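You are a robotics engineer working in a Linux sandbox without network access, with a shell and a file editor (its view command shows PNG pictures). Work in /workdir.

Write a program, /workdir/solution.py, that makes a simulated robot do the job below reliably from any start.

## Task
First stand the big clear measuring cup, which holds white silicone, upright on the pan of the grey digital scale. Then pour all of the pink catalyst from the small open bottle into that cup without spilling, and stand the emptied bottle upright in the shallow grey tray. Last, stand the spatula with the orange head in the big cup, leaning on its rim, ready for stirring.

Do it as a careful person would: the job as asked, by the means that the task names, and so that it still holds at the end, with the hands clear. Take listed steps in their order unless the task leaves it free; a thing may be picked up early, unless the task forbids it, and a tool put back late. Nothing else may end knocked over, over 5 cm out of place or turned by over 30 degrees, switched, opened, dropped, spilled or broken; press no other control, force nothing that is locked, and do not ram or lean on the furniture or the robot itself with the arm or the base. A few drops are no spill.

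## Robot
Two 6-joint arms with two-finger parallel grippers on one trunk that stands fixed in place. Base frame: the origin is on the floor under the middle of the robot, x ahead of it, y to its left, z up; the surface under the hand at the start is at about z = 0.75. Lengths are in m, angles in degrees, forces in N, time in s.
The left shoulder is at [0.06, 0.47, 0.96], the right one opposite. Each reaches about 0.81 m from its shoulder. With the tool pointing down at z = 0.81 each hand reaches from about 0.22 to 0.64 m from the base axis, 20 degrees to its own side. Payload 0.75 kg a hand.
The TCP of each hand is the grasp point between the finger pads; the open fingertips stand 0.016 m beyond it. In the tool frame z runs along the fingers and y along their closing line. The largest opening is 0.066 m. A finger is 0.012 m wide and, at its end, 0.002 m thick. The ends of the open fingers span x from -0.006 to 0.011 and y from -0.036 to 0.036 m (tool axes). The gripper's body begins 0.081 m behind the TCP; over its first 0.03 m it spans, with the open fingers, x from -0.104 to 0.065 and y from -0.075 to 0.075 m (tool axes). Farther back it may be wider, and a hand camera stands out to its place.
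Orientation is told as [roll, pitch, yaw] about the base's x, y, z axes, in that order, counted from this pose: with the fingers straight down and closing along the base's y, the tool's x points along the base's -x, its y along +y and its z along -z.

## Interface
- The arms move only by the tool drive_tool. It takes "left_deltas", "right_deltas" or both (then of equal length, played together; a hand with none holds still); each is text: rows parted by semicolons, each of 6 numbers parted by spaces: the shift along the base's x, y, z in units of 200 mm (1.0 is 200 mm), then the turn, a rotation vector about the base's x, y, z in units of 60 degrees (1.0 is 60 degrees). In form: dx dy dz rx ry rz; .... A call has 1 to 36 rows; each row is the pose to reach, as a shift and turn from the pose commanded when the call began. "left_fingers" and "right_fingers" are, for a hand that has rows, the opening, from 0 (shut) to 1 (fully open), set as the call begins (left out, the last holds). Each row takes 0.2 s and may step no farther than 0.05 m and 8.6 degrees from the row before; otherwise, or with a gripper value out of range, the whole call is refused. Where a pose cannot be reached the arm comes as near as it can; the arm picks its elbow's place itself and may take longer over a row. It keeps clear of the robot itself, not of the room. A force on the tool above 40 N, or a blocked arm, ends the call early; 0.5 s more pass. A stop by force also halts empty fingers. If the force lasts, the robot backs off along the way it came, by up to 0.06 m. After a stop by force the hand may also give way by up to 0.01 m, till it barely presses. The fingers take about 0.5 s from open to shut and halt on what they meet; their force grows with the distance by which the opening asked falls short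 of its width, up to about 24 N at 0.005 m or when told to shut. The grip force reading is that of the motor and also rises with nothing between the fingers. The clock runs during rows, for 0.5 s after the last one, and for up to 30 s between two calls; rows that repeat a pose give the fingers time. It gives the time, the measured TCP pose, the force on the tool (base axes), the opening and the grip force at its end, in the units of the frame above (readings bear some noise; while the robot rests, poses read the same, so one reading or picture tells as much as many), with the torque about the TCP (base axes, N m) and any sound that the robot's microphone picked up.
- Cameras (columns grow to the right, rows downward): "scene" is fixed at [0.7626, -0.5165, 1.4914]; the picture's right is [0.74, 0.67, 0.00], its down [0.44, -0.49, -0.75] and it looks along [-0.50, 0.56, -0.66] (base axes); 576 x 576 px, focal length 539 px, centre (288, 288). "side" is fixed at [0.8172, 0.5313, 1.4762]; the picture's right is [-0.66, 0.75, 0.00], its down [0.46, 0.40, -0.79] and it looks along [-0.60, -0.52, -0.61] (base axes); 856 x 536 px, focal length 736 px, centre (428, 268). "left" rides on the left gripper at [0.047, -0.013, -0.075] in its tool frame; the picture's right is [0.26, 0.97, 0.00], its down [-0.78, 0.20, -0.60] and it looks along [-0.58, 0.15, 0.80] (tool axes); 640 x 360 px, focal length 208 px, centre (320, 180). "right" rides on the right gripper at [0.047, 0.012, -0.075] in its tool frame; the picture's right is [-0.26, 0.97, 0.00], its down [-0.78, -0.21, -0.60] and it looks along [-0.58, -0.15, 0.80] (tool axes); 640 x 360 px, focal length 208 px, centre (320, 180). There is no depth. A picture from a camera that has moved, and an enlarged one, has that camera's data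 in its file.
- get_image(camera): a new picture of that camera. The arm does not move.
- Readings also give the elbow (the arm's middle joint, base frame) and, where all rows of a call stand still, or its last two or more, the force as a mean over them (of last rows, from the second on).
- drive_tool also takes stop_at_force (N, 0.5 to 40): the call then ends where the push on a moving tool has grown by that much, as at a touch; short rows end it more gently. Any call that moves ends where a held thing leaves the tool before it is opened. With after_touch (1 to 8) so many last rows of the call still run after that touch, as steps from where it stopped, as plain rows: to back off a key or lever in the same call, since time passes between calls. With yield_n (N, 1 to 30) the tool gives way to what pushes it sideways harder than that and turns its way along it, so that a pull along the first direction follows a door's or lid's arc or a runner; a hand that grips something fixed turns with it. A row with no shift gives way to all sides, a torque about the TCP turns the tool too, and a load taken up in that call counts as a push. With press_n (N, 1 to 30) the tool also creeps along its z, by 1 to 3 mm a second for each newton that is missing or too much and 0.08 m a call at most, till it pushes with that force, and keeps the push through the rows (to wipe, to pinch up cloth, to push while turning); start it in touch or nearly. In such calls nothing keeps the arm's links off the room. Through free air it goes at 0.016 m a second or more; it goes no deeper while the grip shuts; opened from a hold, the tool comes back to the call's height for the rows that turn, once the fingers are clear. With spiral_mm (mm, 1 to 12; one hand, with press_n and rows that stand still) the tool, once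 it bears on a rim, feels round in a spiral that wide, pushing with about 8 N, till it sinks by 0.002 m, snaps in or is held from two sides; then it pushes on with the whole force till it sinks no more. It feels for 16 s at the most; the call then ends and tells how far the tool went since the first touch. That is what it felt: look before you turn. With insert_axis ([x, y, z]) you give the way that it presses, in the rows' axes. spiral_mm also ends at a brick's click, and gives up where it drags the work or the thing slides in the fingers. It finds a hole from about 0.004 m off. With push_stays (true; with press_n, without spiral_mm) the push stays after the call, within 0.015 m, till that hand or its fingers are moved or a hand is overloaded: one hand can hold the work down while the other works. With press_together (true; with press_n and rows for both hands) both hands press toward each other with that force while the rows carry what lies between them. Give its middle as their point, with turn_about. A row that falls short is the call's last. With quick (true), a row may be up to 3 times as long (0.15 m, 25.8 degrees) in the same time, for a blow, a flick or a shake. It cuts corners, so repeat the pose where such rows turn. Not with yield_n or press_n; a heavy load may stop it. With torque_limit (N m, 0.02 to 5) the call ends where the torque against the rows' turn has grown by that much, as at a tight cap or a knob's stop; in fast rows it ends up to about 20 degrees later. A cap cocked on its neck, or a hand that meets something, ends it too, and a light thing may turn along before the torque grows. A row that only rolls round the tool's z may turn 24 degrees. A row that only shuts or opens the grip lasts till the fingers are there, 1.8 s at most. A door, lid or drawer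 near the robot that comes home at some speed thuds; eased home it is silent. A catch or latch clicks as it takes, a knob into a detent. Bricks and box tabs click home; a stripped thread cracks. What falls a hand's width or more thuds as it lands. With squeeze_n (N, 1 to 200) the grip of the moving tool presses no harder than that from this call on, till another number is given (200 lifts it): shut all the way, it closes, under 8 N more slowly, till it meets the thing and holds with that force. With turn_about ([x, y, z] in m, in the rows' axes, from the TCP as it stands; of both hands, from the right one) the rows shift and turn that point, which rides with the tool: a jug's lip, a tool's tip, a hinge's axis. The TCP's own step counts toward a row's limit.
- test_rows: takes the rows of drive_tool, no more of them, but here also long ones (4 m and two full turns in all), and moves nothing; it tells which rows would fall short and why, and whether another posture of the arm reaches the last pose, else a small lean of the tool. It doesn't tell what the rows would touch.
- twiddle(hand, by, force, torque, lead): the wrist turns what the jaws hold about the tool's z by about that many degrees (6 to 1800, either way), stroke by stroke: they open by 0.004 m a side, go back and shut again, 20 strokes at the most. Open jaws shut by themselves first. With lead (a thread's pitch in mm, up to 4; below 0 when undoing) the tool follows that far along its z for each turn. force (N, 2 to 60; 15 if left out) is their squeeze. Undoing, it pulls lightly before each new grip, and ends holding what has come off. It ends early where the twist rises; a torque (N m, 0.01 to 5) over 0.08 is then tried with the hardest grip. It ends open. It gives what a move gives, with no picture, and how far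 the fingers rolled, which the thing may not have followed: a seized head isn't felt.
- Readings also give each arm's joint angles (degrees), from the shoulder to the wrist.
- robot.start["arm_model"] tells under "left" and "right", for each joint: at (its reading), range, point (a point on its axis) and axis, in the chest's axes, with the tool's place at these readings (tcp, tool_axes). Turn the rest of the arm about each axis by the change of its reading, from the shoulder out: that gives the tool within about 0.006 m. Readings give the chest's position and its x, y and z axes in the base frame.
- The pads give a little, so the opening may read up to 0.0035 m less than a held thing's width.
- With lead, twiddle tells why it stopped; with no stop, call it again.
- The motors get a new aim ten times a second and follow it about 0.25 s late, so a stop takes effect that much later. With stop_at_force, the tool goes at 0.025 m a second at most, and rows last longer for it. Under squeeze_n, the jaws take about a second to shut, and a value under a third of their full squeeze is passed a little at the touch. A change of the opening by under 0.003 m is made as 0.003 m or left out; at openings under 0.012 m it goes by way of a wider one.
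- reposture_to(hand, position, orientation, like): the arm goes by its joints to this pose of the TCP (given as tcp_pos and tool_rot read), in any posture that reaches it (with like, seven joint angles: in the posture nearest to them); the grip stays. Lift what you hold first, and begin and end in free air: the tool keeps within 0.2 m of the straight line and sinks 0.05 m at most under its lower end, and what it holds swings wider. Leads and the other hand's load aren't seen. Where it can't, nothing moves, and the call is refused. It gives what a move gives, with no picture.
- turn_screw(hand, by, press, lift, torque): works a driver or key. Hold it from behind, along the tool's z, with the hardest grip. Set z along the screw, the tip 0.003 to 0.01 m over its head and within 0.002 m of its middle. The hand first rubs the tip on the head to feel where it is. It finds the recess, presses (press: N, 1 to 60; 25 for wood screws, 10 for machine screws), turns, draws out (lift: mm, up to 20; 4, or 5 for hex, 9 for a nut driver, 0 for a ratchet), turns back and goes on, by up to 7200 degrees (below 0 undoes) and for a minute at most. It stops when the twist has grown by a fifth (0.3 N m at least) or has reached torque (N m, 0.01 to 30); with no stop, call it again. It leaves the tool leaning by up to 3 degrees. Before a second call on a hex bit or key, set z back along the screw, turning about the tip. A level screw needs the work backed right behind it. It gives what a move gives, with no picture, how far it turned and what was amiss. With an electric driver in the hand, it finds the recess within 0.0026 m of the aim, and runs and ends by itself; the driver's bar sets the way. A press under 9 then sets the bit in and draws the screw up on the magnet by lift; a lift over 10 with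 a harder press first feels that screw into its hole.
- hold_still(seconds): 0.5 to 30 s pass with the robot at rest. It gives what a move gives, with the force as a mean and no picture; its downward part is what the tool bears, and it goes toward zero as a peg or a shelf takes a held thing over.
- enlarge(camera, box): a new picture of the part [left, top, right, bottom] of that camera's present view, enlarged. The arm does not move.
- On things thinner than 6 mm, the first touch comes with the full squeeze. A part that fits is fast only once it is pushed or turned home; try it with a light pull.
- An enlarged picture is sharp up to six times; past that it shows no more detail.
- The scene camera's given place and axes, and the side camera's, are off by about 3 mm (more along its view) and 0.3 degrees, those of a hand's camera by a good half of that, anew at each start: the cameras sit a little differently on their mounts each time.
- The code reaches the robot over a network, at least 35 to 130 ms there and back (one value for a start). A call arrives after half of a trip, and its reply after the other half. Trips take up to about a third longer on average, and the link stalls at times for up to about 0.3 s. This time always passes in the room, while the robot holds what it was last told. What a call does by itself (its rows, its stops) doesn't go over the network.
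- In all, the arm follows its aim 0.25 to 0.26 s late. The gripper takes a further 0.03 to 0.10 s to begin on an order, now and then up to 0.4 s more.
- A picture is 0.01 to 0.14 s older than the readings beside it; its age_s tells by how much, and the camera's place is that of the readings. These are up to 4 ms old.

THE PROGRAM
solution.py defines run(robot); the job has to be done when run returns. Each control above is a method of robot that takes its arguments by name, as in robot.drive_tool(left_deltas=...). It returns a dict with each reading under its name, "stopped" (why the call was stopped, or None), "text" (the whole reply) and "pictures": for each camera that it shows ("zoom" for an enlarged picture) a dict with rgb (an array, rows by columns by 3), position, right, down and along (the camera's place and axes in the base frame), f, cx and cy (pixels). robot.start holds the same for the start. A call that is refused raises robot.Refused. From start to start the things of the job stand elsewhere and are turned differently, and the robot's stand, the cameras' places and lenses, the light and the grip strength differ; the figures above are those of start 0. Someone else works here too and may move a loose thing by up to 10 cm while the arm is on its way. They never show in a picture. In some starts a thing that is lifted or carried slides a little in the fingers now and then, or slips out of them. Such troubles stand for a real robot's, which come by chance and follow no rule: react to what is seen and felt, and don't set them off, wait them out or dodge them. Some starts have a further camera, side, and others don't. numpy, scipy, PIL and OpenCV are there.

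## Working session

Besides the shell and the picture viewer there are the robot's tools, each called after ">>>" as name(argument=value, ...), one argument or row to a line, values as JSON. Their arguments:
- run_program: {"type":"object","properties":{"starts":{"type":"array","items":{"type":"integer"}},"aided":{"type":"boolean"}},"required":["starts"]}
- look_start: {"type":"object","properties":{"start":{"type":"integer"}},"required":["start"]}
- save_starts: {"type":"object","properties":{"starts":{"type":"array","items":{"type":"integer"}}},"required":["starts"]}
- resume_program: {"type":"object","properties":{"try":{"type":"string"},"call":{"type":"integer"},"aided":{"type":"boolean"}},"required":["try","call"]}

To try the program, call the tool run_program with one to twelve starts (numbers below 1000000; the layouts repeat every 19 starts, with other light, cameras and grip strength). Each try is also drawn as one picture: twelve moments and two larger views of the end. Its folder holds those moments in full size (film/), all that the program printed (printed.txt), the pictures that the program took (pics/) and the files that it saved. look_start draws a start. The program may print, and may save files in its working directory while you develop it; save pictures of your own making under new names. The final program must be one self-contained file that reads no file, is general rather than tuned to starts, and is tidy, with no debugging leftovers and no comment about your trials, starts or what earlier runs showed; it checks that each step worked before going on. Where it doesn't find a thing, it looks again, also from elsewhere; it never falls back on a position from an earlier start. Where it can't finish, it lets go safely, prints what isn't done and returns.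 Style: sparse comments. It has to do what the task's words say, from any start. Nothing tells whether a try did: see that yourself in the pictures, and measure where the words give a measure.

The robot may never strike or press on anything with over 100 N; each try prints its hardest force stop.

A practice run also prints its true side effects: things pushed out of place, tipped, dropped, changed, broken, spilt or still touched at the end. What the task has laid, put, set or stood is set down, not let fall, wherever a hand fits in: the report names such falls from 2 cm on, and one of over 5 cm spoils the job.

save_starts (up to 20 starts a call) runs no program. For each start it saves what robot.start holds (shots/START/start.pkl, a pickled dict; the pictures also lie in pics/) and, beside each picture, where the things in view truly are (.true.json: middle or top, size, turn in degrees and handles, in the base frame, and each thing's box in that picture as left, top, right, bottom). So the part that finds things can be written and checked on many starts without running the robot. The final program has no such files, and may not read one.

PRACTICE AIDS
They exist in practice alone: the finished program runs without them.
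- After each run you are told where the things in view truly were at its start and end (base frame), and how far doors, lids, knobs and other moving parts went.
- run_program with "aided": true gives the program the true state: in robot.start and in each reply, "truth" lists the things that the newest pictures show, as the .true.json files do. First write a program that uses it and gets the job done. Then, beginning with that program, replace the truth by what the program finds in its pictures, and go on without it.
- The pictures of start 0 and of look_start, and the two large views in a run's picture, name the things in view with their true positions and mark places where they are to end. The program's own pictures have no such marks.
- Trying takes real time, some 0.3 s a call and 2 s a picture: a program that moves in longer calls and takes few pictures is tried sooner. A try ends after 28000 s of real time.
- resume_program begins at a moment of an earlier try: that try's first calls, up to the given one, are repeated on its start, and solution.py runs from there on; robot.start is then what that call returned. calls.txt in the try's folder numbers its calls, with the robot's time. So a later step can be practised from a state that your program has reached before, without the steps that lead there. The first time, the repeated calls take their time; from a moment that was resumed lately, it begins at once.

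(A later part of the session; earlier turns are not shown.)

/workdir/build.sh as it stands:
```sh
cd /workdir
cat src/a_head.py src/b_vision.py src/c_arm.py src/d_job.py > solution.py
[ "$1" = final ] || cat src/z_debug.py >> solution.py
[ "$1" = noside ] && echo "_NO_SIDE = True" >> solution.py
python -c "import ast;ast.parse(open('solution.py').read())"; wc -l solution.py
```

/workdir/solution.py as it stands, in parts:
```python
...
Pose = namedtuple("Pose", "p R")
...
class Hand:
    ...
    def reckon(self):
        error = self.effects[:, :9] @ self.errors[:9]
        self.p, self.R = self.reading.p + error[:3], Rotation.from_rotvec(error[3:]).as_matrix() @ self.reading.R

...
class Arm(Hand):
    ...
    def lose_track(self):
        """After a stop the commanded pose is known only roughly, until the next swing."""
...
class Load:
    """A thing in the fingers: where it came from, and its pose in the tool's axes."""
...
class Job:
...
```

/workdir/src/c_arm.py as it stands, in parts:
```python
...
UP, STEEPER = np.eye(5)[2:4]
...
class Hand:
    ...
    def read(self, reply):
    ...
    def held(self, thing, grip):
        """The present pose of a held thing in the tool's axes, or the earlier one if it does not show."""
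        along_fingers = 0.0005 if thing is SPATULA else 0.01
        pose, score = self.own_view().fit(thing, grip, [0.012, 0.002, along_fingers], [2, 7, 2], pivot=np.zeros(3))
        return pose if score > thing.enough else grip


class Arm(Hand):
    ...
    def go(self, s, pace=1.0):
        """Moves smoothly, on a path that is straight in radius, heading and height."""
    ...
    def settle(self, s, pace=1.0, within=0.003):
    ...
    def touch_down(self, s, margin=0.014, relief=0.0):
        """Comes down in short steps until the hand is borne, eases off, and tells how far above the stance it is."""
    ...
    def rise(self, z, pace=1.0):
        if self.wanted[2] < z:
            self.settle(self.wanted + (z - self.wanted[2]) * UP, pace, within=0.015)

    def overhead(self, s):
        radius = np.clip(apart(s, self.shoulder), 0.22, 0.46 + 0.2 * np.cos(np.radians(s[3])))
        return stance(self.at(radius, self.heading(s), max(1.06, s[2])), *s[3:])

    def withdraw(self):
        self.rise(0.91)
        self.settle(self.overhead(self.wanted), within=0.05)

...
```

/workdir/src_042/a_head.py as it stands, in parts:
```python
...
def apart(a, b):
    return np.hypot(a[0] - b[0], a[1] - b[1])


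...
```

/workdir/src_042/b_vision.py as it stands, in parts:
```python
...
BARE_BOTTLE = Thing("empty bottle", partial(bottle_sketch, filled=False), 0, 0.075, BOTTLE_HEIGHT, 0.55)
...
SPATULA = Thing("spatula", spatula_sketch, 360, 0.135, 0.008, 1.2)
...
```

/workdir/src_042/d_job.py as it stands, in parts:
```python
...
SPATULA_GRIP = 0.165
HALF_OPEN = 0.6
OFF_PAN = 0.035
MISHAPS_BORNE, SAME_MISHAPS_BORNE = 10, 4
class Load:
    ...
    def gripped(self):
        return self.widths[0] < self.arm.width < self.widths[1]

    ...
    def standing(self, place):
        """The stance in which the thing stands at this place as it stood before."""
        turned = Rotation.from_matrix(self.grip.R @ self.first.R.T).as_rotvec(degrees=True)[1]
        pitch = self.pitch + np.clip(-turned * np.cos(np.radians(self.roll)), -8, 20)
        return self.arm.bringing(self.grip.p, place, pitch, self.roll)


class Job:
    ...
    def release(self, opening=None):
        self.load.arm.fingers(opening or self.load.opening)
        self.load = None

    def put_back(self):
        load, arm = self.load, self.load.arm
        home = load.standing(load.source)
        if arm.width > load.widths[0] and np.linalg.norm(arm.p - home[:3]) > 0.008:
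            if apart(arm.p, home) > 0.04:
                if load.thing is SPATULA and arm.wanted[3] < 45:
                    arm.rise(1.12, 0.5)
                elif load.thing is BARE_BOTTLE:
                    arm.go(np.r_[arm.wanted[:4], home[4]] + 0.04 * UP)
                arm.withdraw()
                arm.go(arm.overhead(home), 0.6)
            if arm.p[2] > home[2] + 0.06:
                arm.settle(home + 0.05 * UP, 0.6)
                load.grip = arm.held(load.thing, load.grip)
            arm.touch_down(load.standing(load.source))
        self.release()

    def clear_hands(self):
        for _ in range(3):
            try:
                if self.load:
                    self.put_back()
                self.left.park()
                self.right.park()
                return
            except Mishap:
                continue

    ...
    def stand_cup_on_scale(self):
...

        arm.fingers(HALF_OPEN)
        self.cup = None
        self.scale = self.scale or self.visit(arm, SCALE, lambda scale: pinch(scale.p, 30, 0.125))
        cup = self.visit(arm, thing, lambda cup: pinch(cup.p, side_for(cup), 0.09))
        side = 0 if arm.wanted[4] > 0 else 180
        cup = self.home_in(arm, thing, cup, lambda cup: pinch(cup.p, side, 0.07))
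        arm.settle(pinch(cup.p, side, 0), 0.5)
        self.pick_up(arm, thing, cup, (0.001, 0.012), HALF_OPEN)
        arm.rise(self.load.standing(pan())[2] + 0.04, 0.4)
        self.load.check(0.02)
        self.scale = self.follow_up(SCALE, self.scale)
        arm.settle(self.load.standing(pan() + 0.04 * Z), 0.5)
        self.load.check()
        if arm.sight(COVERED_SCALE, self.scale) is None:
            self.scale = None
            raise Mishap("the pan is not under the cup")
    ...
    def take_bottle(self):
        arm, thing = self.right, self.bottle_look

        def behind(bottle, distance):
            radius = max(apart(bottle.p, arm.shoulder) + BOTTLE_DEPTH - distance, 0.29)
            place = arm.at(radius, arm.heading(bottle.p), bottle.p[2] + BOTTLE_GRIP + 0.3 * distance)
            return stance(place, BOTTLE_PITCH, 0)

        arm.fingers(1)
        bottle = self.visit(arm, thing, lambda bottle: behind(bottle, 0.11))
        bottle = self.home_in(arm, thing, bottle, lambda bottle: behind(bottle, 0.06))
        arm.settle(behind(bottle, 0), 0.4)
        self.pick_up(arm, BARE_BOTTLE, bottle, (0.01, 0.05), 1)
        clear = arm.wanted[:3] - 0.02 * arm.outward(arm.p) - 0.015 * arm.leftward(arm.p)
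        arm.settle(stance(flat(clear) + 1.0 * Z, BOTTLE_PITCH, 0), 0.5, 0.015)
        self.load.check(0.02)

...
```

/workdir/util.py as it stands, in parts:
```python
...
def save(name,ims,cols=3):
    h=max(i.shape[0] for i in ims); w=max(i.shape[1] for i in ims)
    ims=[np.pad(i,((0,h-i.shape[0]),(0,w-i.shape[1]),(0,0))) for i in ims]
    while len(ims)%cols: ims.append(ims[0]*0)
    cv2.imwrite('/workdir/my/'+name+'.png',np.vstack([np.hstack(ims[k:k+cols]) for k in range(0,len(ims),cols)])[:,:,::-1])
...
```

```bash
cd /workdir && python - <<'EOF'
p='src/d_job.py'; s=open(p).read()
old=s[s.index("    def put_back(self):"):s.index("    def clear_hands(self):")]
new='''    def put_back(self):
        """Sets down what the hand still holds; where its seat is in doubt, the hand feels its way from higher up."""
        load, arm = self.load, self.load.arm
        home = load.standing(load.source)
        if arm.width > SHUT and np.linalg.norm(arm.p - home[:3]) > 0.008:
            if apart(arm.p, home) > 0.04:
                if load.thing is SPATULA and arm.wanted[3] < 45:
                    arm.rise(1.12, 0.5)
                elif load.thing is BARE_BOTTLE:
                    arm.go(np.r_[arm.wanted[:4], home[4]] + 0.04 * UP)
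                arm.withdraw()
                arm.go(arm.overhead(home), 0.6)
            if arm.p[2] > home[2] + 0.08:
                arm.settle(home + 0.07 * UP, 0.6)
            before, load.grip = load.grip, arm.held(load.thing, load.grip)
            sure = load.gripped() and load.grip is not before
            arm.touch_down(load.standing(load.source), margin=0.014 if sure else 0.07)
        self.release()

'''
s=s.replace(old,new)
s=s.replace("HALF_OPEN = 0.6\n","HALF_OPEN, SHUT = 0.6, 0.001\n")
s=s.replace("(0.001, 0.012), HALF_OPEN","(SHUT, 0.012), HALF_OPEN")
s=s.replace("bottle, (0.01, 0.05), 1)","bottle, (0.03, 0.05), 1)")
open(p,'w').write(s)
EOF
grep -n "SHUT\|HALF_OPEN" src/d_job.py; awk '$1>=128 && $1<=133' runs/042_start107/trace.txt | cut -c1-80; grep -n "" runs/042_start107/calls.txt | sed -n 98,108p; cat src/e5.py; cat src/e4.py
```

```text
6:HALF_OPEN, SHUT = 0.6, 0.001
135:        if arm.width > SHUT and np.linalg.norm(arm.p - home[:3]) > 0.008:
178:        arm.fingers(HALF_OPEN)
185:        self.pick_up(arm, thing, cup, (SHUT, 0.012), HALF_OPEN)
319:        arm.fingers(HALF_OPEN)
324:        self.pick_up(arm, SPATULA, spatula, (0.005, 0.019), HALF_OPEN)
 130.1       TRUE bottle [0.538, -0.047, 0.804] yaw -115.0 tilt 2
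 130.1   !! drive_tool stopped in row 4 (right hand): the held thing left the to
 130.1 MISHAP stopped in row 4 (right hand): the held thing left the tool; the c
 132.1       TRUE bottle [0.54, -0.046, 0.805] yaw -114.0 tilt 2
 132.1           cross r dt 1.0 dc [ 0.  1. -5.  4. -1.] dp [ 3.  2. -1.] w 0.01
 132.9         go r [ 0.545 -0.037  0.851 36.986  0.   ] err [ 2.5  1.5 13.1] of
98:98 121.4 s drive_tool
99:99 121.5 s get_image
100:100 123.7 s drive_tool
101:101 123.8 s get_image
102:102 125.9 s drive_tool
103:103 127.3 s drive_tool
104:104 127.4 s get_image
105:105 130.1 s drive_tool
106:106 131.1 s drive_tool
107:107 132.1 s reposture_to
108:108 132.9 s drive_tool
def run(robot):
    E=Exp(robot); L,R=E.L,E.R
    try:
        R.jump([.30,-.40,1.1],90,0); L.jump([.3,.45,1.1],90,0)
        for cam in ('scene','side'):
            E.snap('all',cam)
            for n,h in (('big measuring cup',.09),('catalyst bottle',.075),('drying tray',.125),('mixing spatula',.135),('digital scale',.14)):
                if n in E.tr: E.snap('zoom '+n,cam,E.tr[n]['centre'],h)
        def P(A,r,hd,z): return np.array([A.shoulder[0]+r*np.cos(np.radians(hd)),A.shoulder[1]+r*np.sin(np.radians(hd)),z])
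        for r,hd,z,pitch,roll in [(.35,35,1.0,90,0),(.45,55,1.0,90,0),(.45,55,1.0,90,-90),(.45,50,1.0,90,90),(.5,45,1.0,90,160),(.4,50,1.0,90,-160),(.55,55,.98,90,0),
              (.55,58,.98,65,0),(.4,55,.98,65,0),(.36,55,.96,50,0),(.5,58,.96,50,0),(.5,58,.96,40,-50),(.5,55,.98,25,-110),(.55,58,.98,15,-165),(.65,55,1.0,15,-165),(.45,55,1.0,10,-165),(.45,55,1.0,10,165),(.65,55,1.0,10,165),(.5,62,.98,25,100),(.36,60,.9,28,0),(.36,60,.86,28,0)]:
            R.go(P(R,r,hd,z),pitch,roll,tag='cal',step=.04,turn=8); E.snap('cal','right')
        R.go(P(R,.36,60,1.0),40,0); R.go([.30,-.40,1.1],90,0)
        for r,hd,z,pitch,roll in [(.35,-35,1.0,90,0),(.45,-50,1.0,90,0),(.45,-50,1.0,85,90),(.35,-25,1.0,85,90),(.55,-50,.98,85,90),(.5,-45,1.0,90,-90),(.5,-50,1.0,60,0),(.45,-50,1.0,10,165)]:
            L.go(P(L,r,hd,z),pitch,roll,tag='cal',step=.04,turn=8); E.snap('cal','left')
    finally: E.done()
def run(robot):
    E=Exp(robot); L,R=E.L,E.R
    print(list(robot.start), list(robot.start['pictures']))
    try:
        E.cam('scene'); E.cam('side')
        R.cp=np.array([.46,-.197,.942]); R.cR=R.frame(R.cp,28,0)
        cup=np.array([.397,.099,.897]); h=unit([*(cup-R.shoulder)[:2],0]); l=np.cross(UP,h)
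        a=np.array([-np.cos(np.radians(28)),0,-np.sin(np.radians(28))])
        bias=np.array([.006,-.011,0])
        def stance(mouth,pitch,roll):
            p=mouth
            for k in range(4): p=mouth-R.frame(p,pitch,roll)@a*.05
            return p
        def mouth(roll):
            return cup+bias-h*.008-l*.012+UP*(.012+np.interp(-roll,[0,45,80,100],[.12,.07,.04,.03]))
        R.go(stance(mouth(0)-l*.05,15,0),15,0,tag='over'); E.snap('pour 0','right'); E.snap('pour','scene',cup+UP*.03,.16)
        prev=0
        for roll in (-40,-55,-70,-80,-90,-100,-115,-130,-150,-170):
            n=int(abs(roll-prev)/(4 if roll>-50 else 1.5))
            rs=np.linspace(prev,roll,n+1)[1:]
            m=lambda r:mouth(r)-l*.05*np.clip(1+r/40,0,1)
            R.follow([(stance(m(r),15,r),R.frame(stance(m(r),15,r),15,r)) for r in rs],tag=f'roll {roll}'); prev=roll
            E.snap(f'pour {roll}','right'); E.snap('pour','side',cup,.13); E.snap('pour','scene',cup,.13)
        robot.hold_still(seconds=5)
        E.snap(f'pour end','right'); E.snap('pour','side',cup,.13); E.snap('pour','scene',cup,.13)
        rs=np.linspace(prev,0,36)[1:]
        R.follow([(stance(m(r),15,r),R.frame(stance(m(r),15,r),15,r)) for r in rs],tag=f'back')
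        E.snap(f'pour back','right'); E.snap('pour','side',cup,.13); E.snap('pour','scene',cup,.13)
    finally: E.done()
```

```bash
cd /workdir && cat src/m0.py | head -90; ls; ls runs | tail -30
```

```text
import numpy as np, pickle
from scipy.spatial.transform import Rotation as Rot
np.set_printoptions(suppress=True,linewidth=200,precision=4)
UP=np.array([0,0,1.])
DOWN=np.diag([-1.,1,-1])
def rot(axis,deg): return Rot.from_rotvec(np.radians(deg)*np.asarray(axis,float)).as_matrix()
def unit(v): return np.asarray(v,float)/np.linalg.norm(v)
class Arm:
    def __init__(s,robot,side,log):
        s.robot,s.side,s.log=robot,side,log
        s.shoulder=np.array([.06,.47 if side=='left' else -.47,.96])
        s.read(robot.start)
        s.cp,s.cR=s.p.copy(),DOWN.copy()
    def read(s,r):
        s.last=r
        s.p=np.array(r[s.side+'_tcp_pos'])
        s.R=Rot.from_euler('xyz',r[s.side+'_tool_rot'],degrees=True).as_matrix()@DOWN
        s.width=r[s.side+'_gripper_width']; s.q=np.array(r[s.side+'_joint angles'])
    def heading(s,p): return np.degrees(np.arctan2(p[1]-s.shoulder[1],p[0]-s.shoulder[0]))
    def frame(s,p,pitch,roll):
        return rot(UP,s.heading(p))@rot([0,1,0],pitch-90)@DOWN@rot(UP,roll)
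    def angles(s,p,R):
        M=rot(UP,-s.heading(p))@R
        pitch=np.degrees(np.arctan2(-M[2,2],M[0,2]))
        N=(rot([0,1,0],pitch-90)@DOWN).T@M
        return pitch,np.degrees(np.arctan2(N[1,0],N[0,0]))
    def follow(s,poses,tag='',**kw):
        for k in range(0,len(poses),36):
            part=poses[k:k+36]
            rows=[np.r_[(p-s.cp)/.2,Rot.from_matrix(R@s.cR.T).as_rotvec(degrees=True)/60] for p,R in part]
            if 'fingers' in kw: kw[s.side+'_fingers']=kw.pop('fingers')
            r=s.robot.drive_tool(**{s.side+'_deltas':'; '.join(' '.join(f'{v:.5f}' for v in row) for row in rows)},**kw)
            s.read(r); s.cp,s.cR=part[-1]
            e=Rot.from_matrix(s.R@s.cR.T).as_rotvec(degrees=True)
            print(tag,s.side,'t',r['t'],'p',s.p,'err',((s.p-s.cp)*1000).round(1),e.round(1),'F',r[s.side+'_contact_force'],'w',s.width,r[s.side+'_finger_force'],'q',s.q,r['stopped'],{k:v for k,v in r.items() if not any(x in k for x in ('left','right','chest','truth','pictures','text','stopped')) and k!='t'})
            s.log.append((tag,s.side,s.cp,s.cR,{k:v for k,v in r.items() if k!='pictures'}))
            if r['stopped']:
                s.cp,s.cR=s.p.copy(),s.R.copy(); return r
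        return r
    def go(s,p,pitch=None,roll=None,step=.03,turn=7,tag='',**kw):
        p=np.array(p,float); p0=s.cp; a0=np.array(s.angles(p0,s.cR))
        a1=np.array([a0[0] if pitch is None else pitch,a0[1] if roll is None else roll])
        sw=abs(s.heading(p)-s.heading(p0))
        n=int(np.ceil(max(np.linalg.norm(p-p0)/step,(np.linalg.norm(a1-a0)+sw)/turn,1)*1.5))+1
        u=np.arange(1,n+1)/n; u=u*u*(3-2*u)
        return s.follow([(p0+(p-p0)*t,s.frame(p0+(p-p0)*t,*(a0+(a1-a0)*t))) for t in u],tag=tag,**kw)
    def grip(s,f,n=5,**kw): return s.follow([(s.cp,s.cR)]*n,tag='grip',fingers=f,**kw)
def proj(p,X):
    d=np.asarray(X,float)-p['position']; z=d@p['along']
    return np.array([p['cx']+p['f']*(d@p['right'])/z,p['cy']+p['f']*(d@p['down'])/z]), z
class Exp:
    def __init__(s,robot):
        s.robot=robot; s.log=[]; s.L=Arm(robot,'left',s.log); s.R=Arm(robot,'right',s.log); s.n=0; s.cams={}
        s.tr={}; s.upd(robot.start)
    def cam(s,c):
        if c not in s.cams:
            if c in s.robot.start['pictures']: s.cams[c]=s.robot.start['pictures'][c]
            else:
                r=s.robot.get_image(camera=c); s.n+=1; s.cams[c]=r['pictures'][c]; s.upd(r)
        return s.cams[c]
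    def upd(s,r):
        for t in r.get('truth',[]): s.tr[t['name']]=t
    def snap(s,tag,cam,at=None,half=.15):
        if at is None: r=s.robot.get_image(camera=cam)
        else:
            p=s.cam(cam); uv,z=proj(p,at); h=half*p['f']/z; H,W=p['rgb'].shape[:2]
            u=np.clip(uv[0],h,W-h); v=np.clip(uv[1],h,H-h)
            r=s.robot.enlarge(camera=cam,box=[int(u-h),int(v-h),int(u+h),int(v+h)])
        s.upd(r); s.n+=1
        print('PIC',s.n,tag,cam,[(t['name'],t['centre'],t['tilt']) for t in r.get('truth',[]) if t['name'] in ('big measuring cup','catalyst bottle','mixing spatula')])
        s.log.append(('pic',tag,s.n,cam,(s.L.p,s.L.R,s.L.q),(s.R.p,s.R.R,s.R.q),r.get('truth')))
    def done(s): pickle.dump(s.log,open('log.pkl','wb'))
def euler(R): return [float(v) for v in Rot.from_matrix(R@DOWN.T).as_euler('xyz',degrees=True)]
def _jump(s,p,pitch,roll):
    p=np.array(p,float); M=s.frame(p,pitch,roll)
    r=s.robot.reposture_to(hand=s.side,position=[float(v) for v in p],orientation=euler(M),like=[float(v) for v in s.q])
    s.read(r); s.cp,s.cR=p,M; print('jump',s.side,r['t'],s.p,s.q,r['stopped'])
def _to(s,p,pitch=None,roll=None,n=3,tol=.002,tag='',**kw):
    p=np.array(p,float)
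    s.go(p,pitch,roll,tag=tag,**kw)
    for k in range(n):
        e=p-s.p
        if np.abs(e).max()<tol: break
        s.go(s.cp+e,tag=tag+'+')
Arm.jump=_jump; Arm.to=_to
build.sh
cstat.py
data.py
lastlog.sh
my
pics
runs
shots
show.py
show_truth.py
slips.py
solution.py
src
src_013
src_016
src_018
src_035
src_036
src_039
src_042
start0
t_block.py
t_bottle.py
t_cal.py
t_cal2.py
t_close.py
t_cross.py
t_cup.py
t_empty.py
t_global.py
t_hand.py
t_mem.py
t_near.py
t_pan.py
t_rel.py
t_rows.py
t_single.py
t_spat.py
t_spat2.py
t_touch.py
t_tray.py
t_unwrap.py
t_wrist.py
t_zfit.py
t_zoom.py
tr.sh
util.py
vt.py
038_start91
038_start92
039_start100
039_start101
039_start102
039_start93
039_start94
039_start95
039_start96
039_start97
039_start98
039_start99
040_start102
040_start103
040_start104
040_start105
040_start106
040_start107
040_start108
040_start95
041_start107
041_start69
042_start107
042_start109
042_start110
042_start111
042_start112
042_start113
042_start69
042_start81
```

```bash
cd /workdir && cat > src/e7.py <<'EOF'


def _test(robot):
    print(list(robot.start))
    robot.start = dict(robot.start)
    robot.start['pictures'] = {k: robot.get_image(camera=k)['pictures'][k] for k in ('scene', 'side')}
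    job = Job(robot); arm = job.right
    arm.errors[:6] = np.radians([0.6, -0.1, -0.4, -1.1, 0.3, -0.6]); arm.errors[6:] = np.array([-0.9, 0.9, 1.3, 3.5, 2.3, -0.2]) / 1000
    arm.reckon(); p = arm.p
    arm.wanted = np.array([0.542, -0.038, 0.805, 36, 0]); arm.p = np.array([0.542, -0.038, 0.802])
    job.load = Load(arm, BARE_BOTTLE, Pose(np.array([0.536, -0.044, 0.753]), np.eye(3)), (0.03, 0.05), 1)
    arm.p = p; arm.lose_track()
    job.clear_hands()
_run = _test
EOF
sh build.sh; cat src/e7.py >> solution.py
```

```text
1190 solution.py
```

>>> resume_program(
  try="042_start107",
  call=105,
  aided=true,
)

```text
start 107: the program ran to its end; ended at 148 s after 16 calls; force stops 0; side effects: none; picture: runs/043_start107/film.png
truly, at the start (base frame, m): big measuring cup middle [0.374, 0.285, 0.811], turned -124.0 degrees; scale pan top [0.492, 0.1, 0.775], turned -88.0 degrees; catalyst bottle middle [0.534, -0.045, 0.804], turned -112.0 degrees; drying tray middle [0.381, -0.092, 0.761], turned -177.0 degrees; mixing spatula middle [0.532, -0.301, 0.754], turned -127.0 degrees; scale tare key middle [0.401, 0.053, 0.772], slid to -0.0 (shut 0.0, open 0.002); scale power key middle [0.401, 0.147, 0.772], slid to -0.0 (shut 0.0, open 0.002); digital scale middle [0.47, 0.1, 0.762], turned -90.0 degrees
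truly, at the end (base frame, m): big measuring cup middle [0.496, 0.094, 0.836], turned -129.0 degrees; scale pan top [0.492, 0.1, 0.775], turned -88.0 degrees; catalyst bottle middle [0.541, -0.05, 0.804], turned -114.0 degrees; drying tray middle [0.381, -0.092, 0.761], turned -177.0 degrees; mixing spatula middle [0.532, -0.301, 0.754], turned -127.0 degrees; hot glue stick middle [0.38, -0.575, 0.755], turned -15.0 degrees; hot glue stick middle [0.37, -0.605, 0.755], turned -2.0 degrees; used stick with cured rubber on it middle [0.5, -0.6, 0.751], turned -78.0 degrees; scale power key middle [0.401, 0.147, 0.772], slid to -0.0 (shut 0.0, open 0.002)
truly, parts that move: scale tare key slides from 0 (shut) to 2 (open) mm: -0 at the start, -0 to -0 on the way, -0 at the end; scale power key slides from 0 (shut) to 2 (open) mm: -0 at the start, -0 to -0 on the way, -0 at the end
['stopped', 'text', 't', 'left_tcp_pos', 'left_tool_rot', 'left_contact_force', 'left_moment', 'left_gripper_width', 'left_finger_force', 'left_joint angles', 'left_elbow', 'right_tcp_pos', 'right_tool_rot', 'right_contact_force', 'right_moment', 'right_gripper_width', 'right_finger_force', 'right_joint angles', 'right_elbow', "right joints allow a turn about the tool's z of", 'chest position', 'chest axes', 'stopped in row 4 (right hand)', 'truth', 'pictures', 'arm_model']
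t 147.8 real 29 pics 3 done 0 []
```

```bash
cd /workdir && cut -c1-230 runs/043_start107/trace.txt
```

```text
 130.1       TRUE cup [0.496, 0.094, 0.836] yaw -129.0 tilt 0
 130.1       TRUE bottle [0.538, -0.047, 0.804] yaw -115.0 tilt 2
 130.1       TRUE tray [0.381, -0.092, 0.761] yaw -177.0 tilt 0
 130.1       TRUE spatula [0.532, -0.301, 0.754] yaw -127.0 tilt 0
 130.1       TRUE scale [0.47, 0.1, 0.762] yaw -90.0 tilt 0
 130.1     fit 3 right empty bottle 0.36 seen 0.79 [ 0.059 -0.     0.028] up [-49.   -0.6] yaw -120
 130.1   held blind
 133.4           cross r dt 0.9 dc [-1.  0.  0.  4. -1.] dp [-0. -0. -0.] w 0.0145 q [41 40  0 84  0  2  1]
 134.3         go r [ 0.542 -0.038  0.865 36.     0.   ] err [ 1.4 -1.3 -0.4] off [ 4. -7. -4.  0.  0.] F [-7.1, -6.5, 6.7] w 0.0145 q [41 40  0 84 -2  3  2] #6
 135.3         go r [ 0.542 -0.038  0.863 37.5    0.   ] err [ 1.2 -1.   1.6] off [ 4. -7. -4.  0.  0.] F [-4.5, -5.2, 5.3] w 0.0145 q [41 40  0 84 -3  3  3] #7
 136.4         go r [ 0.542 -0.038  0.861 37.5    0.   ] err [ 1.2 -0.9  3.5] off [ 4. -7. -4.  0.  0.] F [-6.6, -6.8, 9.1] w 0.0145 q [41 40  0 84 -3  3  3] #8
 137.4         go r [ 0.542 -0.038  0.859 38.     0.   ] err [ 0.9 -0.4  5.6] off [ 4. -7. -4.  0.  0.] F [-8.3, -6.9, 11.1] w 0.0145 q [41 40  0 84  0  3  0] #9
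 138.4         go r [ 0.542 -0.038  0.864 38.     0.   ] err [ 1.2 -0.3  0.5] off [ 4. -7. -4.  0.  0.] F [-8.7, -7.2, 6.2] w 0.0145 q [41 40  0 84  1  3 -2] #10
 138.4   touch right 62.2
 140.3       TRUE bottle [0.541, -0.05, 0.804] yaw -114.0 tilt 0
 140.3   fingers right 1 0.0657
 141.1           cross l dt 0.8 dc [-0.  0.  5. -1. -0.] dp [-0. -0. -0.] w 0.0396 q [ 10 -22   0 108   0  94   0]
 141.1         go l [ 0.296  0.428  1.08  90.     0.   ] err [ 0.1 -0.1 -1.9] off [0. 0. 3. 0. 0.] F [2.3, -1.0, -0.9] w 0.0396 q [ 10 -22   0 108   0  94   0] #12
 142.3         go r [ 0.542 -0.038  0.91  38.     0.   ] err [ -5.2  -5.9 -37.2] off [ 4. -7. -4.  0.  0.] F [-1.9, -2.9, -8.9] w 0.0657 q [41 38  0 83  1 10 -1] #13
 143.6         go r [ 0.542 -0.038  0.91  38.     0.   ] err [ 1.6  0.2 -1.5] off [ 9. -1. 33. -3.  2.] F [2.3, 0.9, -7.4] w 0.0657 q [41 36  0 81  0 11  1] #14
 145.8         go r [ 0.52  -0.058  1.06  38.     0.   ] err [8.3 5.4 0.6] off [ 9. -1. 33. -3.  2.] F [-1.7, -0.5, -9.0] w 0.0657 q [41 23  0 73  0 32  2] #15
 147.8         go r [ 0.296 -0.428  1.08  90.     0.   ] err [3.4 1.6 1.9] off [0. 0. 3. 0. 0.] F [11.5, 3.0, 5.4] w 0.0657 q [ 10 -21   0 108   0  94   0] #16
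```

```bash
cd /workdir && sh build.sh final && rm -rf src_044 && cp -r src src_044 && awk 'length>120{print FILENAME": "FNR": "length}' solution.py; python -m pyflakes solution.py 2>&1 | head; grep -n "open(\|truth\|pickle\|print(" solution.py; python - <<'EOF'
import ast,re
src=open('/workdir/solution.py').read()
t=ast.parse(src)
names=[n.name for n in ast.walk(t) if isinstance(n,(ast.FunctionDef,ast.ClassDef))]
names+=[x.id for n in t.body if isinstance(n,ast.Assign) for g in n.targets for x in ast.walk(g) if isinstance(x,ast.Name)]
print([n for n in set(names) if len(re.findall(r'\b%s\b'%n,src))<2])
EOF
```

```text
1111 solution.py
python3.13: No module named pyflakes
1080:            print("Not done: the cup has not stayed on the pan")
1111:        print("Not done:", ", ".join(step.__name__.replace("_", " ") for step in job.to_do), f"({mishaps[-1]})")
['run', 'angle_between']
```

>>> run_program(
  starts=[114,115,116,117,118,119,120,121],
)

```text
start 114: the program ran to its end; ended at 448 s after 333 calls; force stops 0; side effects: none; picture: runs/044_start114/film.png
truly, at the start (base frame, m): big measuring cup middle [0.358, 0.287, 0.811], turned -55.0 degrees; scale pan top [0.392, 0.1, 0.775], turned -88.0 degrees; catalyst bottle middle [0.46, -0.197, 0.804], turned -126.0 degrees; drying tray middle [0.29, -0.08, 0.761], turned -90.0 degrees; mixing spatula middle [0.366, -0.273, 0.754], turned 175.0 degrees; scale tare key middle [0.301, 0.053, 0.772], slid to -0.0 (shut 0.0, open 0.002); scale power key middle [0.301, 0.147, 0.772], slid to -0.0 (shut 0.0, open 0.002); digital scale middle [0.37, 0.1, 0.762], turned -90.0 degrees; silicone can cap middle [0.61, -0.236, 0.92], turned -82.0 degrees
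truly, at the end (base frame, m): big measuring cup middle [0.39, 0.092, 0.836], turned -65.0 degrees; scale pan top [0.392, 0.1, 0.775], turned -88.0 degrees; catalyst bottle middle [0.298, -0.076, 0.808], turned -102.0 degrees; drying tray middle [0.292, -0.077, 0.761], turned -90.0 degrees; mixing spatula middle [0.411, 0.107, 0.874], turned -143.0 degrees; hot glue stick middle [0.28, -0.575, 0.755], turned -15.0 degrees; hot glue stick middle [0.27, -0.605, 0.755], turned -2.0 degrees; used stick with cured rubber on it middle [0.4, -0.6, 0.751], turned -78.0 degrees; silicone can cap middle [0.61, -0.236, 0.92], turned -82.0 degrees; small measuring cup middle [0.58, -0.425, 0.788], turned -70.0 degrees; scale power key middle [0.301, 0.147, 0.772], slid to -0.0 (shut 0.0, open 0.002); can of silicone middle [0.615, -0.268, 0.843], turned -82.0 degrees; glue gun trigger middle [0.31, -0.747, 0.766], turned to -0.0 degrees (shut 0.0, open 20.0)
truly, parts that move: scale tare key slides from 0 (shut) to 2 (open) mm: -0 at the start, -0 to -0 on the way, -0 at the end; scale power key slides from 0 (shut) to 2 (open) mm: -0 at the start, -0 to -0 on the way, -0 at the end; glue gun trigger turns from 0 (shut) to 20 (open) degrees: -0 at the start, -0 to -0 on the way, -0 at the end

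start 115: the program ran to its end; ended at 342 s after 239 calls; force stops 0; side effects: none; picture: runs/044_start115/film.png
truly, at the start (base frame, m): big measuring cup middle [0.449, 0.359, 0.811], turned 70.0 degrees; scale pan top [0.392, 0.1, 0.775], turned -88.0 degrees; catalyst bottle middle [0.414, -0.042, 0.804], turned 171.0 degrees; drying tray middle [0.29, -0.08, 0.761], turned -90.0 degrees; mixing spatula middle [0.314, -0.274, 0.754], turned -136.0 degrees; scale power key middle [0.301, 0.147, 0.772], slid to -0.0 (shut 0.0, open 0.002); scale tare key middle [0.301, 0.053, 0.772], slid to -0.0 (shut 0.0, open 0.002); digital scale middle [0.37, 0.1, 0.762], turned -90.0 degrees; hot glue stick middle [0.28, -0.575, 0.755], turned -15.0 degrees; hot glue stick middle [0.27, -0.605, 0.755], turned -2.0 degrees; used stick with cured rubber on it middle [0.4, -0.6, 0.751], turned -78.0 degrees
truly, at the end (base frame, m): big measuring cup middle [0.392, 0.104, 0.836], turned 41.0 degrees; scale pan top [0.392, 0.1, 0.775], turned -88.0 degrees; catalyst bottle middle [0.298, -0.078, 0.808], turned 179.0 degrees; drying tray middle [0.292, -0.076, 0.761], turned -90.0 degrees; mixing spatula middle [0.402, 0.128, 0.874], turned -113.0 degrees; hot glue stick middle [0.28, -0.575, 0.755], turned -15.0 degrees; hot glue stick middle [0.27, -0.605, 0.755], turned -2.0 degrees; used stick with cured rubber on it middle [0.4, -0.6, 0.751], turned -78.0 degrees; silicone can cap middle [0.61, -0.236, 0.92], turned -82.0 degrees; small measuring cup middle [0.58, -0.425, 0.788], turned -70.0 degrees; scale power key middle [0.301, 0.147, 0.772], slid to -0.0 (shut 0.0, open 0.002); can of silicone middle [0.615, -0.268, 0.843], turned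 -82.0 degrees; glue gun trigger middle [0.31, -0.747, 0.766], turned to -0.0 degrees (shut 0.0, open 20.0)
truly, parts that move: scale power key slides from 0 (shut) to 2 (open) mm: -0 at the start, -0 to -0 on the way, -0 at the end; scale tare key slides from 0 (shut) to 2 (open) mm: -0 at the start, -0 to -0 on the way, -0 at the end; glue gun trigger turns from 0 (shut) to 20 (open) degrees: -0 at the start, -0 to -0 on the way, -0 at the end

start 116: the program ran to its end; ended at 351 s after 245 calls; force stops 0; side effects: none; picture: runs/044_start116/film.png
truly, at the start (base frame, m): big measuring cup middle [0.363, 0.437, 0.811], turned 78.0 degrees; scale pan top [0.392, 0.15, 0.775], turned -88.0 degrees; catalyst bottle middle [0.539, -0.015, 0.804], turned -154.0 degrees; drying tray middle [0.326, -0.003, 0.761], turned 1.0 degrees; mixing spatula middle [0.414, -0.24, 0.754], turned -9.0 degrees; hot glue stick middle [0.28, -0.525, 0.755], turned -15.0 degrees; hot glue stick middle [0.27, -0.555, 0.755], turned -2.0 degrees; used stick with cured rubber on it middle [0.4, -0.55, 0.751], turned -78.0 degrees; digital scale middle [0.37, 0.15, 0.762], turned -90.0 degrees
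truly, at the end (base frame, m): big measuring cup middle [0.396, 0.15, 0.836], turned 43.0 degrees; scale pan top [0.392, 0.15, 0.775], turned -88.0 degrees; catalyst bottle middle [0.296, -0.01, 0.808], turned -135.0 degrees; drying tray middle [0.327, -0.001, 0.761], turned 1.0 degrees; mixing spatula middle [0.402, 0.175, 0.875], turned -100.0 degrees; hot glue stick middle [0.28, -0.525, 0.755], turned -15.0 degrees; hot glue stick middle [0.27, -0.555, 0.755], turned -2.0 degrees; used stick with cured rubber on it middle [0.4, -0.55, 0.751], turned -78.0 degrees; scale power key middle [0.301, 0.197, 0.772], slid to -0.0 (shut 0.0, open 0.002); small measuring cup middle [0.58, -0.375, 0.788], turned -70.0 degrees; glue gun trigger middle [0.31, -0.697, 0.766], turned to -0.0 degrees (shut 0.0, open 20.0); silicone can cap middle [0.61, -0.186, 0.92], turned -82.0 degrees; cordless glue gun middle [0.303, -0.705, 0.766], turned -70.0 degrees; digital scale middle [0.37, 0.15, 0.762], turned -90.0 degrees; scale tare key middle [0.301, 0.103, 0.772], slid to -0.0 (shut 0.0, open 0.002); can of silicone middle [0.615, -0.218, 0.843], turned -82.0 degrees
truly, parts that move: scale tare key slides from 0 (shut) to 2 (open) mm: -0 at the start, -0 to -0 on the way, -0 at the end; glue gun trigger turns from 0 (shut) to 20 (open) degrees: -0 at the start, -0 to -0 on the way, -0 at the end; scale power key slides from 0 (shut) to 2 (open) mm: -0 at the start, -0 to -0 on the way, -0 at the end

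start 117: the program ran to its end; ended at 322 s after 235 calls; force stops 0; side effects: none; picture: runs/044_start117/film.png
truly, at the start (base frame, m): big measuring cup middle [0.283, 0.321, 0.811], turned -17.0 degrees; scale pan top [0.342, 0.05, 0.775], turned -88.0 degrees; catalyst bottle middle [0.47, -0.04, 0.804], turned -135.0 degrees; drying tray middle [0.298, -0.126, 0.761], turned -1.0 degrees; mixing spatula middle [0.361, -0.346, 0.754], turned 65.0 degrees; scale tare key middle [0.251, 0.003, 0.772], slid to -0.0 (shut 0.0, open 0.002); scale power key middle [0.251, 0.097, 0.772], slid to -0.0 (shut 0.0, open 0.002); digital scale middle [0.32, 0.05, 0.762], turned -90.0 degrees; silicone can cap middle [0.56, -0.286, 0.92], turned -82.0 degrees
truly, at the end (base frame, m): big measuring cup middle [0.347, 0.047, 0.836], turned -31.0 degrees; scale pan top [0.342, 0.05, 0.775], turned -88.0 degrees; catalyst bottle middle [0.299, -0.138, 0.808], turned -132.0 degrees; drying tray middle [0.298, -0.126, 0.761], turned -1.0 degrees; mixing spatula middle [0.368, 0.061, 0.874], turned -147.0 degrees; silicone can cap middle [0.56, -0.286, 0.92], turned -82.0 degrees; can of silicone middle [0.565, -0.318, 0.843], turned -82.0 degrees; small measuring cup middle [0.53, -0.475, 0.788], turned -70.0 degrees; hot glue stick middle [0.23, -0.625, 0.755], turned -15.0 degrees; used stick with cured rubber on it middle [0.35, -0.65, 0.751], turned -78.0 degrees; hot glue stick middle [0.22, -0.655, 0.755], turned -2.0 degrees; microfibre cloth middle [0.515, 0.568, 0.761], its own corners [[0.439, 0.651, 0.753], [0.435, 0.641, 0.759], [0.423, 0.636, 0.762], [0.445, 0.652, 0.77]], 27% lying open; wooden mixing stick middle [0.634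, -0.485, 0.827], turned -164.0 degrees; wooden mixing stick middle [0.651, -0.448, 0.827], turned 102.0 degrees; notebook middle [0.265, 0.735, 0.756], turned 7.0 degrees
truly, parts that move: scale tare key slides from 0 (shut) to 2 (open) mm: -0 at the start, -0 to -0 on the way, -0 at the end; scale power key slides from 0 (shut) to 2 (open) mm: -0 at the start, -0 to -0 on the way, -0 at the end; glue gun trigger turns from 0 (shut) to 20 (open) degrees: -0 at the start, -0 to -0 on the way, -0 at the end

start 118: the program ran to its end; ended at 366 s after 273 calls; force stops 0; side effects: none; picture: runs/044_start118/film.png
truly, at the start (base frame, m): big measuring cup middle [0.468, 0.412, 0.811], turned 40.0 degrees; scale pan top [0.442, 0.15, 0.775], turned -88.0 degrees; catalyst bottle middle [0.502, -0.075, 0.804], turned -4.0 degrees; drying tray middle [0.325, -0.022, 0.761], turned 15.0 degrees; mixing spatula middle [0.499, -0.264, 0.754], turned -162.0 degrees; scale power key middle [0.351, 0.197, 0.772], slid to -0.0 (shut 0.0, open 0.002); scale tare key middle [0.351, 0.103, 0.772], slid to -0.0 (shut 0.0, open 0.002); digital scale middle [0.42, 0.15, 0.762], turned -90.0 degrees; silicone can cap middle [0.66, -0.186, 0.92], turned -82.0 degrees
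truly, at the end (base frame, m): big measuring cup middle [0.442, 0.148, 0.836], turned 11.0 degrees; scale pan top [0.442, 0.15, 0.775], turned -88.0 degrees; catalyst bottle middle [0.325, -0.017, 0.808], turned 16.0 degrees; drying tray middle [0.326, -0.02, 0.761], turned 15.0 degrees; mixing spatula middle [0.466, 0.157, 0.875], turned -154.0 degrees; hot glue stick middle [0.33, -0.525, 0.755], turned -15.0 degrees; hot glue stick middle [0.32, -0.555, 0.755], turned -2.0 degrees; used stick with cured rubber on it middle [0.45, -0.55, 0.751], turned -78.0 degrees; scale power key middle [0.351, 0.197, 0.772], slid to -0.0 (shut 0.0, open 0.002); glue gun trigger middle [0.36, -0.697, 0.766], turned to -0.0 degrees (shut 0.0, open 20.0); cordless glue gun middle [0.353, -0.705, 0.766], turned -70.0 degrees; digital scale middle [0.42, 0.15, 0.762], turned -90.0 degrees; small measuring cup middle [0.63, -0.375, 0.788], turned -70.0 degrees
truly, parts that move: scale power key slides from 0 (shut) to 2 (open) mm: -0 at the start, -0 to -0 on the way, -0 at the end; scale tare key slides from 0 (shut) to 2 (open) mm: -0 at the start, -0 to -0 on the way, -0 at the end; glue gun trigger turns from 0 (shut) to 20 (open) degrees: -0 at the start, -0 to -0 on the way, -0 at the end

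start 119: the program ran to its end; ended at 324 s after 240 calls; force stops 0; side effects: none; picture: runs/044_start119/film.png
truly, at the start (base frame, m): big measuring cup middle [0.517, 0.29, 0.811], turned -73.0 degrees; scale pan top [0.492, 0.1, 0.775], turned -88.0 degrees; catalyst bottle middle [0.593, -0.148, 0.804], turned 75.0 degrees; drying tray middle [0.363, -0.112, 0.761], turned -45.0 degrees; mixing spatula middle [0.492, -0.263, 0.754], turned -170.0 degrees; scale power key middle [0.401, 0.147, 0.772], slid to -0.0 (shut 0.0, open 0.002); scale tare key middle [0.401, 0.053, 0.772], slid to -0.0 (shut 0.0, open 0.002); digital scale middle [0.47, 0.1, 0.762], turned -90.0 degrees
truly, at the end (base frame, m): big measuring cup middle [0.495, 0.097, 0.836], turned -97.0 degrees; scale pan top [0.492, 0.1, 0.775], turned -88.0 degrees; catalyst bottle middle [0.364, -0.109, 0.808], turned 92.0 degrees; drying tray middle [0.364, -0.111, 0.761], turned -45.0 degrees; mixing spatula middle [0.519, 0.109, 0.874], turned -154.0 degrees; hot glue stick middle [0.38, -0.575, 0.755], turned -15.0 degrees; hot glue stick middle [0.37, -0.605, 0.755], turned -2.0 degrees; used stick with cured rubber on it middle [0.5, -0.6, 0.751], turned -78.0 degrees; scale power key middle [0.401, 0.147, 0.772], slid to -0.0 (shut 0.0, open 0.002)
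truly, parts that move: scale power key slides from 0 (shut) to 2 (open) mm: -0 at the start, -0 to -0 on the way, -0 at the end; scale tare key slides from 0 (shut) to 2 (open) mm: -0 at the start, -0 to -0 on the way, -0 at the end

start 120: the program ran to its end; ended at 333 s after 244 calls; force stops 0; side effects: none; picture: runs/044_start120/film.png
truly, at the start (base frame, m): big measuring cup middle [0.443, 0.26, 0.811], turned 71.0 degrees; scale pan top [0.442, 0.1, 0.775], turned -88.0 degrees; catalyst bottle middle [0.454, -0.047, 0.804], turned -75.0 degrees; drying tray middle [0.308, -0.079, 0.761], turned 175.0 degrees; mixing spatula middle [0.416, -0.306, 0.754], turned -7.0 degrees; scale power key middle [0.351, 0.147, 0.772], slid to -0.0 (shut 0.0, open 0.002); scale tare key middle [0.351, 0.053, 0.772], slid to -0.0 (shut 0.0, open 0.002); digital scale middle [0.42, 0.1, 0.762], turned -90.0 degrees
truly, at the end (base frame, m): big measuring cup middle [0.444, 0.096, 0.836], turned 71.0 degrees; scale pan top [0.442, 0.1, 0.775], turned -88.0 degrees; catalyst bottle middle [0.309, -0.071, 0.808], turned -65.0 degrees; drying tray middle [0.309, -0.077, 0.761], turned 175.0 degrees; mixing spatula middle [0.449, 0.122, 0.874], turned -99.0 degrees; hot glue stick middle [0.33, -0.575, 0.755], turned -15.0 degrees; hot glue stick middle [0.32, -0.605, 0.755], turned -2.0 degrees; used stick with cured rubber on it middle [0.45, -0.6, 0.751], turned -78.0 degrees; scale power key middle [0.351, 0.147, 0.772], slid to -0.0 (shut 0.0, open 0.002); silicone can cap middle [0.66, -0.236, 0.92], turned -82.0 degrees; small measuring cup middle [0.63, -0.425, 0.788], turned -70.0 degrees
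truly, parts that move: scale power key slides from 0 (shut) to 2 (open) mm: -0 at the start, -0 to -0 on the way, -0 at the end; scale tare key slides from 0 (shut) to 2 (open) mm: -0 at the start, -0 to -0 on the way, -0 at the end

start 121: the program ran to its end; ended at 321 s after 232 calls; force stops 0; side effects: none; picture: runs/044_start121/film.png
truly, at the start (base frame, m): big measuring cup middle [0.404, 0.28, 0.811], turned -14.0 degrees; scale pan top [0.392, 0.1, 0.775], turned -88.0 degrees; catalyst bottle middle [0.495, -0.13, 0.804], turned -125.0 degrees; drying tray middle [0.335, -0.109, 0.761], turned -42.0 degrees; mixing spatula middle [0.433, -0.356, 0.754], turned -115.0 degrees; scale power key middle [0.301, 0.147, 0.772], slid to -0.0 (shut 0.0, open 0.002); scale tare key middle [0.301, 0.053, 0.772], slid to -0.0 (shut 0.0, open 0.002); digital scale middle [0.37, 0.1, 0.762], turned -90.0 degrees; silicone can cap middle [0.61, -0.236, 0.92], turned -82.0 degrees
truly, at the end (base frame, m): big measuring cup middle [0.394, 0.097, 0.836], turned -23.0 degrees; scale pan top [0.392, 0.1, 0.775], turned -88.0 degrees; catalyst bottle middle [0.329, -0.108, 0.808], turned -104.0 degrees; drying tray middle [0.337, -0.106, 0.761], turned -42.0 degrees; mixing spatula middle [0.392, 0.122, 0.874], turned -85.0 degrees; hot glue stick middle [0.28, -0.575, 0.755], turned -15.0 degrees; hot glue stick middle [0.27, -0.605, 0.755], turned -2.0 degrees; used stick with cured rubber on it middle [0.4, -0.6, 0.751], turned -78.0 degrees; silicone can cap middle [0.61, -0.236, 0.92], turned -82.0 degrees; small measuring cup middle [0.58, -0.425, 0.788], turned -70.0 degrees; scale power key middle [0.301, 0.147, 0.772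], slid to -0.0 (shut 0.0, open 0.002); can of silicone middle [0.615, -0.268, 0.843], turned -82.0 degrees; glue gun trigger middle [0.31, -0.747, 0.766], turned to -0.0 degrees (shut 0.0, open 20.0)
truly, parts that move: scale power key slides from 0 (shut) to 2 (open) mm: -0 at the start, -0 to -0 on the way, -0 at the end; scale tare key slides from 0 (shut) to 2 (open) mm: -0 at the start, -0 to -0 on the way, -0 at the end; glue gun trigger turns from 0 (shut) to 20 (open) degrees: -0 at the start, -0 to -0 on the way, -0 at the end
```

```bash
cd /workdir && ls runs/044_start114 runs/044_start114/film | head -40; cat runs/044_start1*/printed.txt; for d in runs/04[024]_*; do echo -n "$(ls $d/pics | grep -c side) "; done; echo; python - <<'EOF'
from PIL import Image
import glob
ims=[Image.open(f).crop((0,600,640,1000)) for f in sorted(glob.glob('/workdir/runs/044_start*/film.png'))]
ims=[i.crop((120,0,520,400)) for i in ims]
W=Image.new('RGB',(1600,800))
for k,i in enumerate(ims): W.paste(i,(400*(k%4),400*(k//4)))
W.save('/workdir/my/z.png')
EOF
```

```text
runs/044_start114:
calls.txt
film
film.png
pics
printed.txt
solution.py

runs/044_start114/film:
00_0s.png
01_16s.png
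02_53s.png
03_71s.png
04_91s.png
05_111s.png
06_148s.png
07_190s.png
08_240s.png
09_288s.png
10_388s.png
11_448s.png
16 14 14 14 16 20 16 16 18 16 16 14 20 14 16 16 24 16 14 16 18 16 16 16 
```

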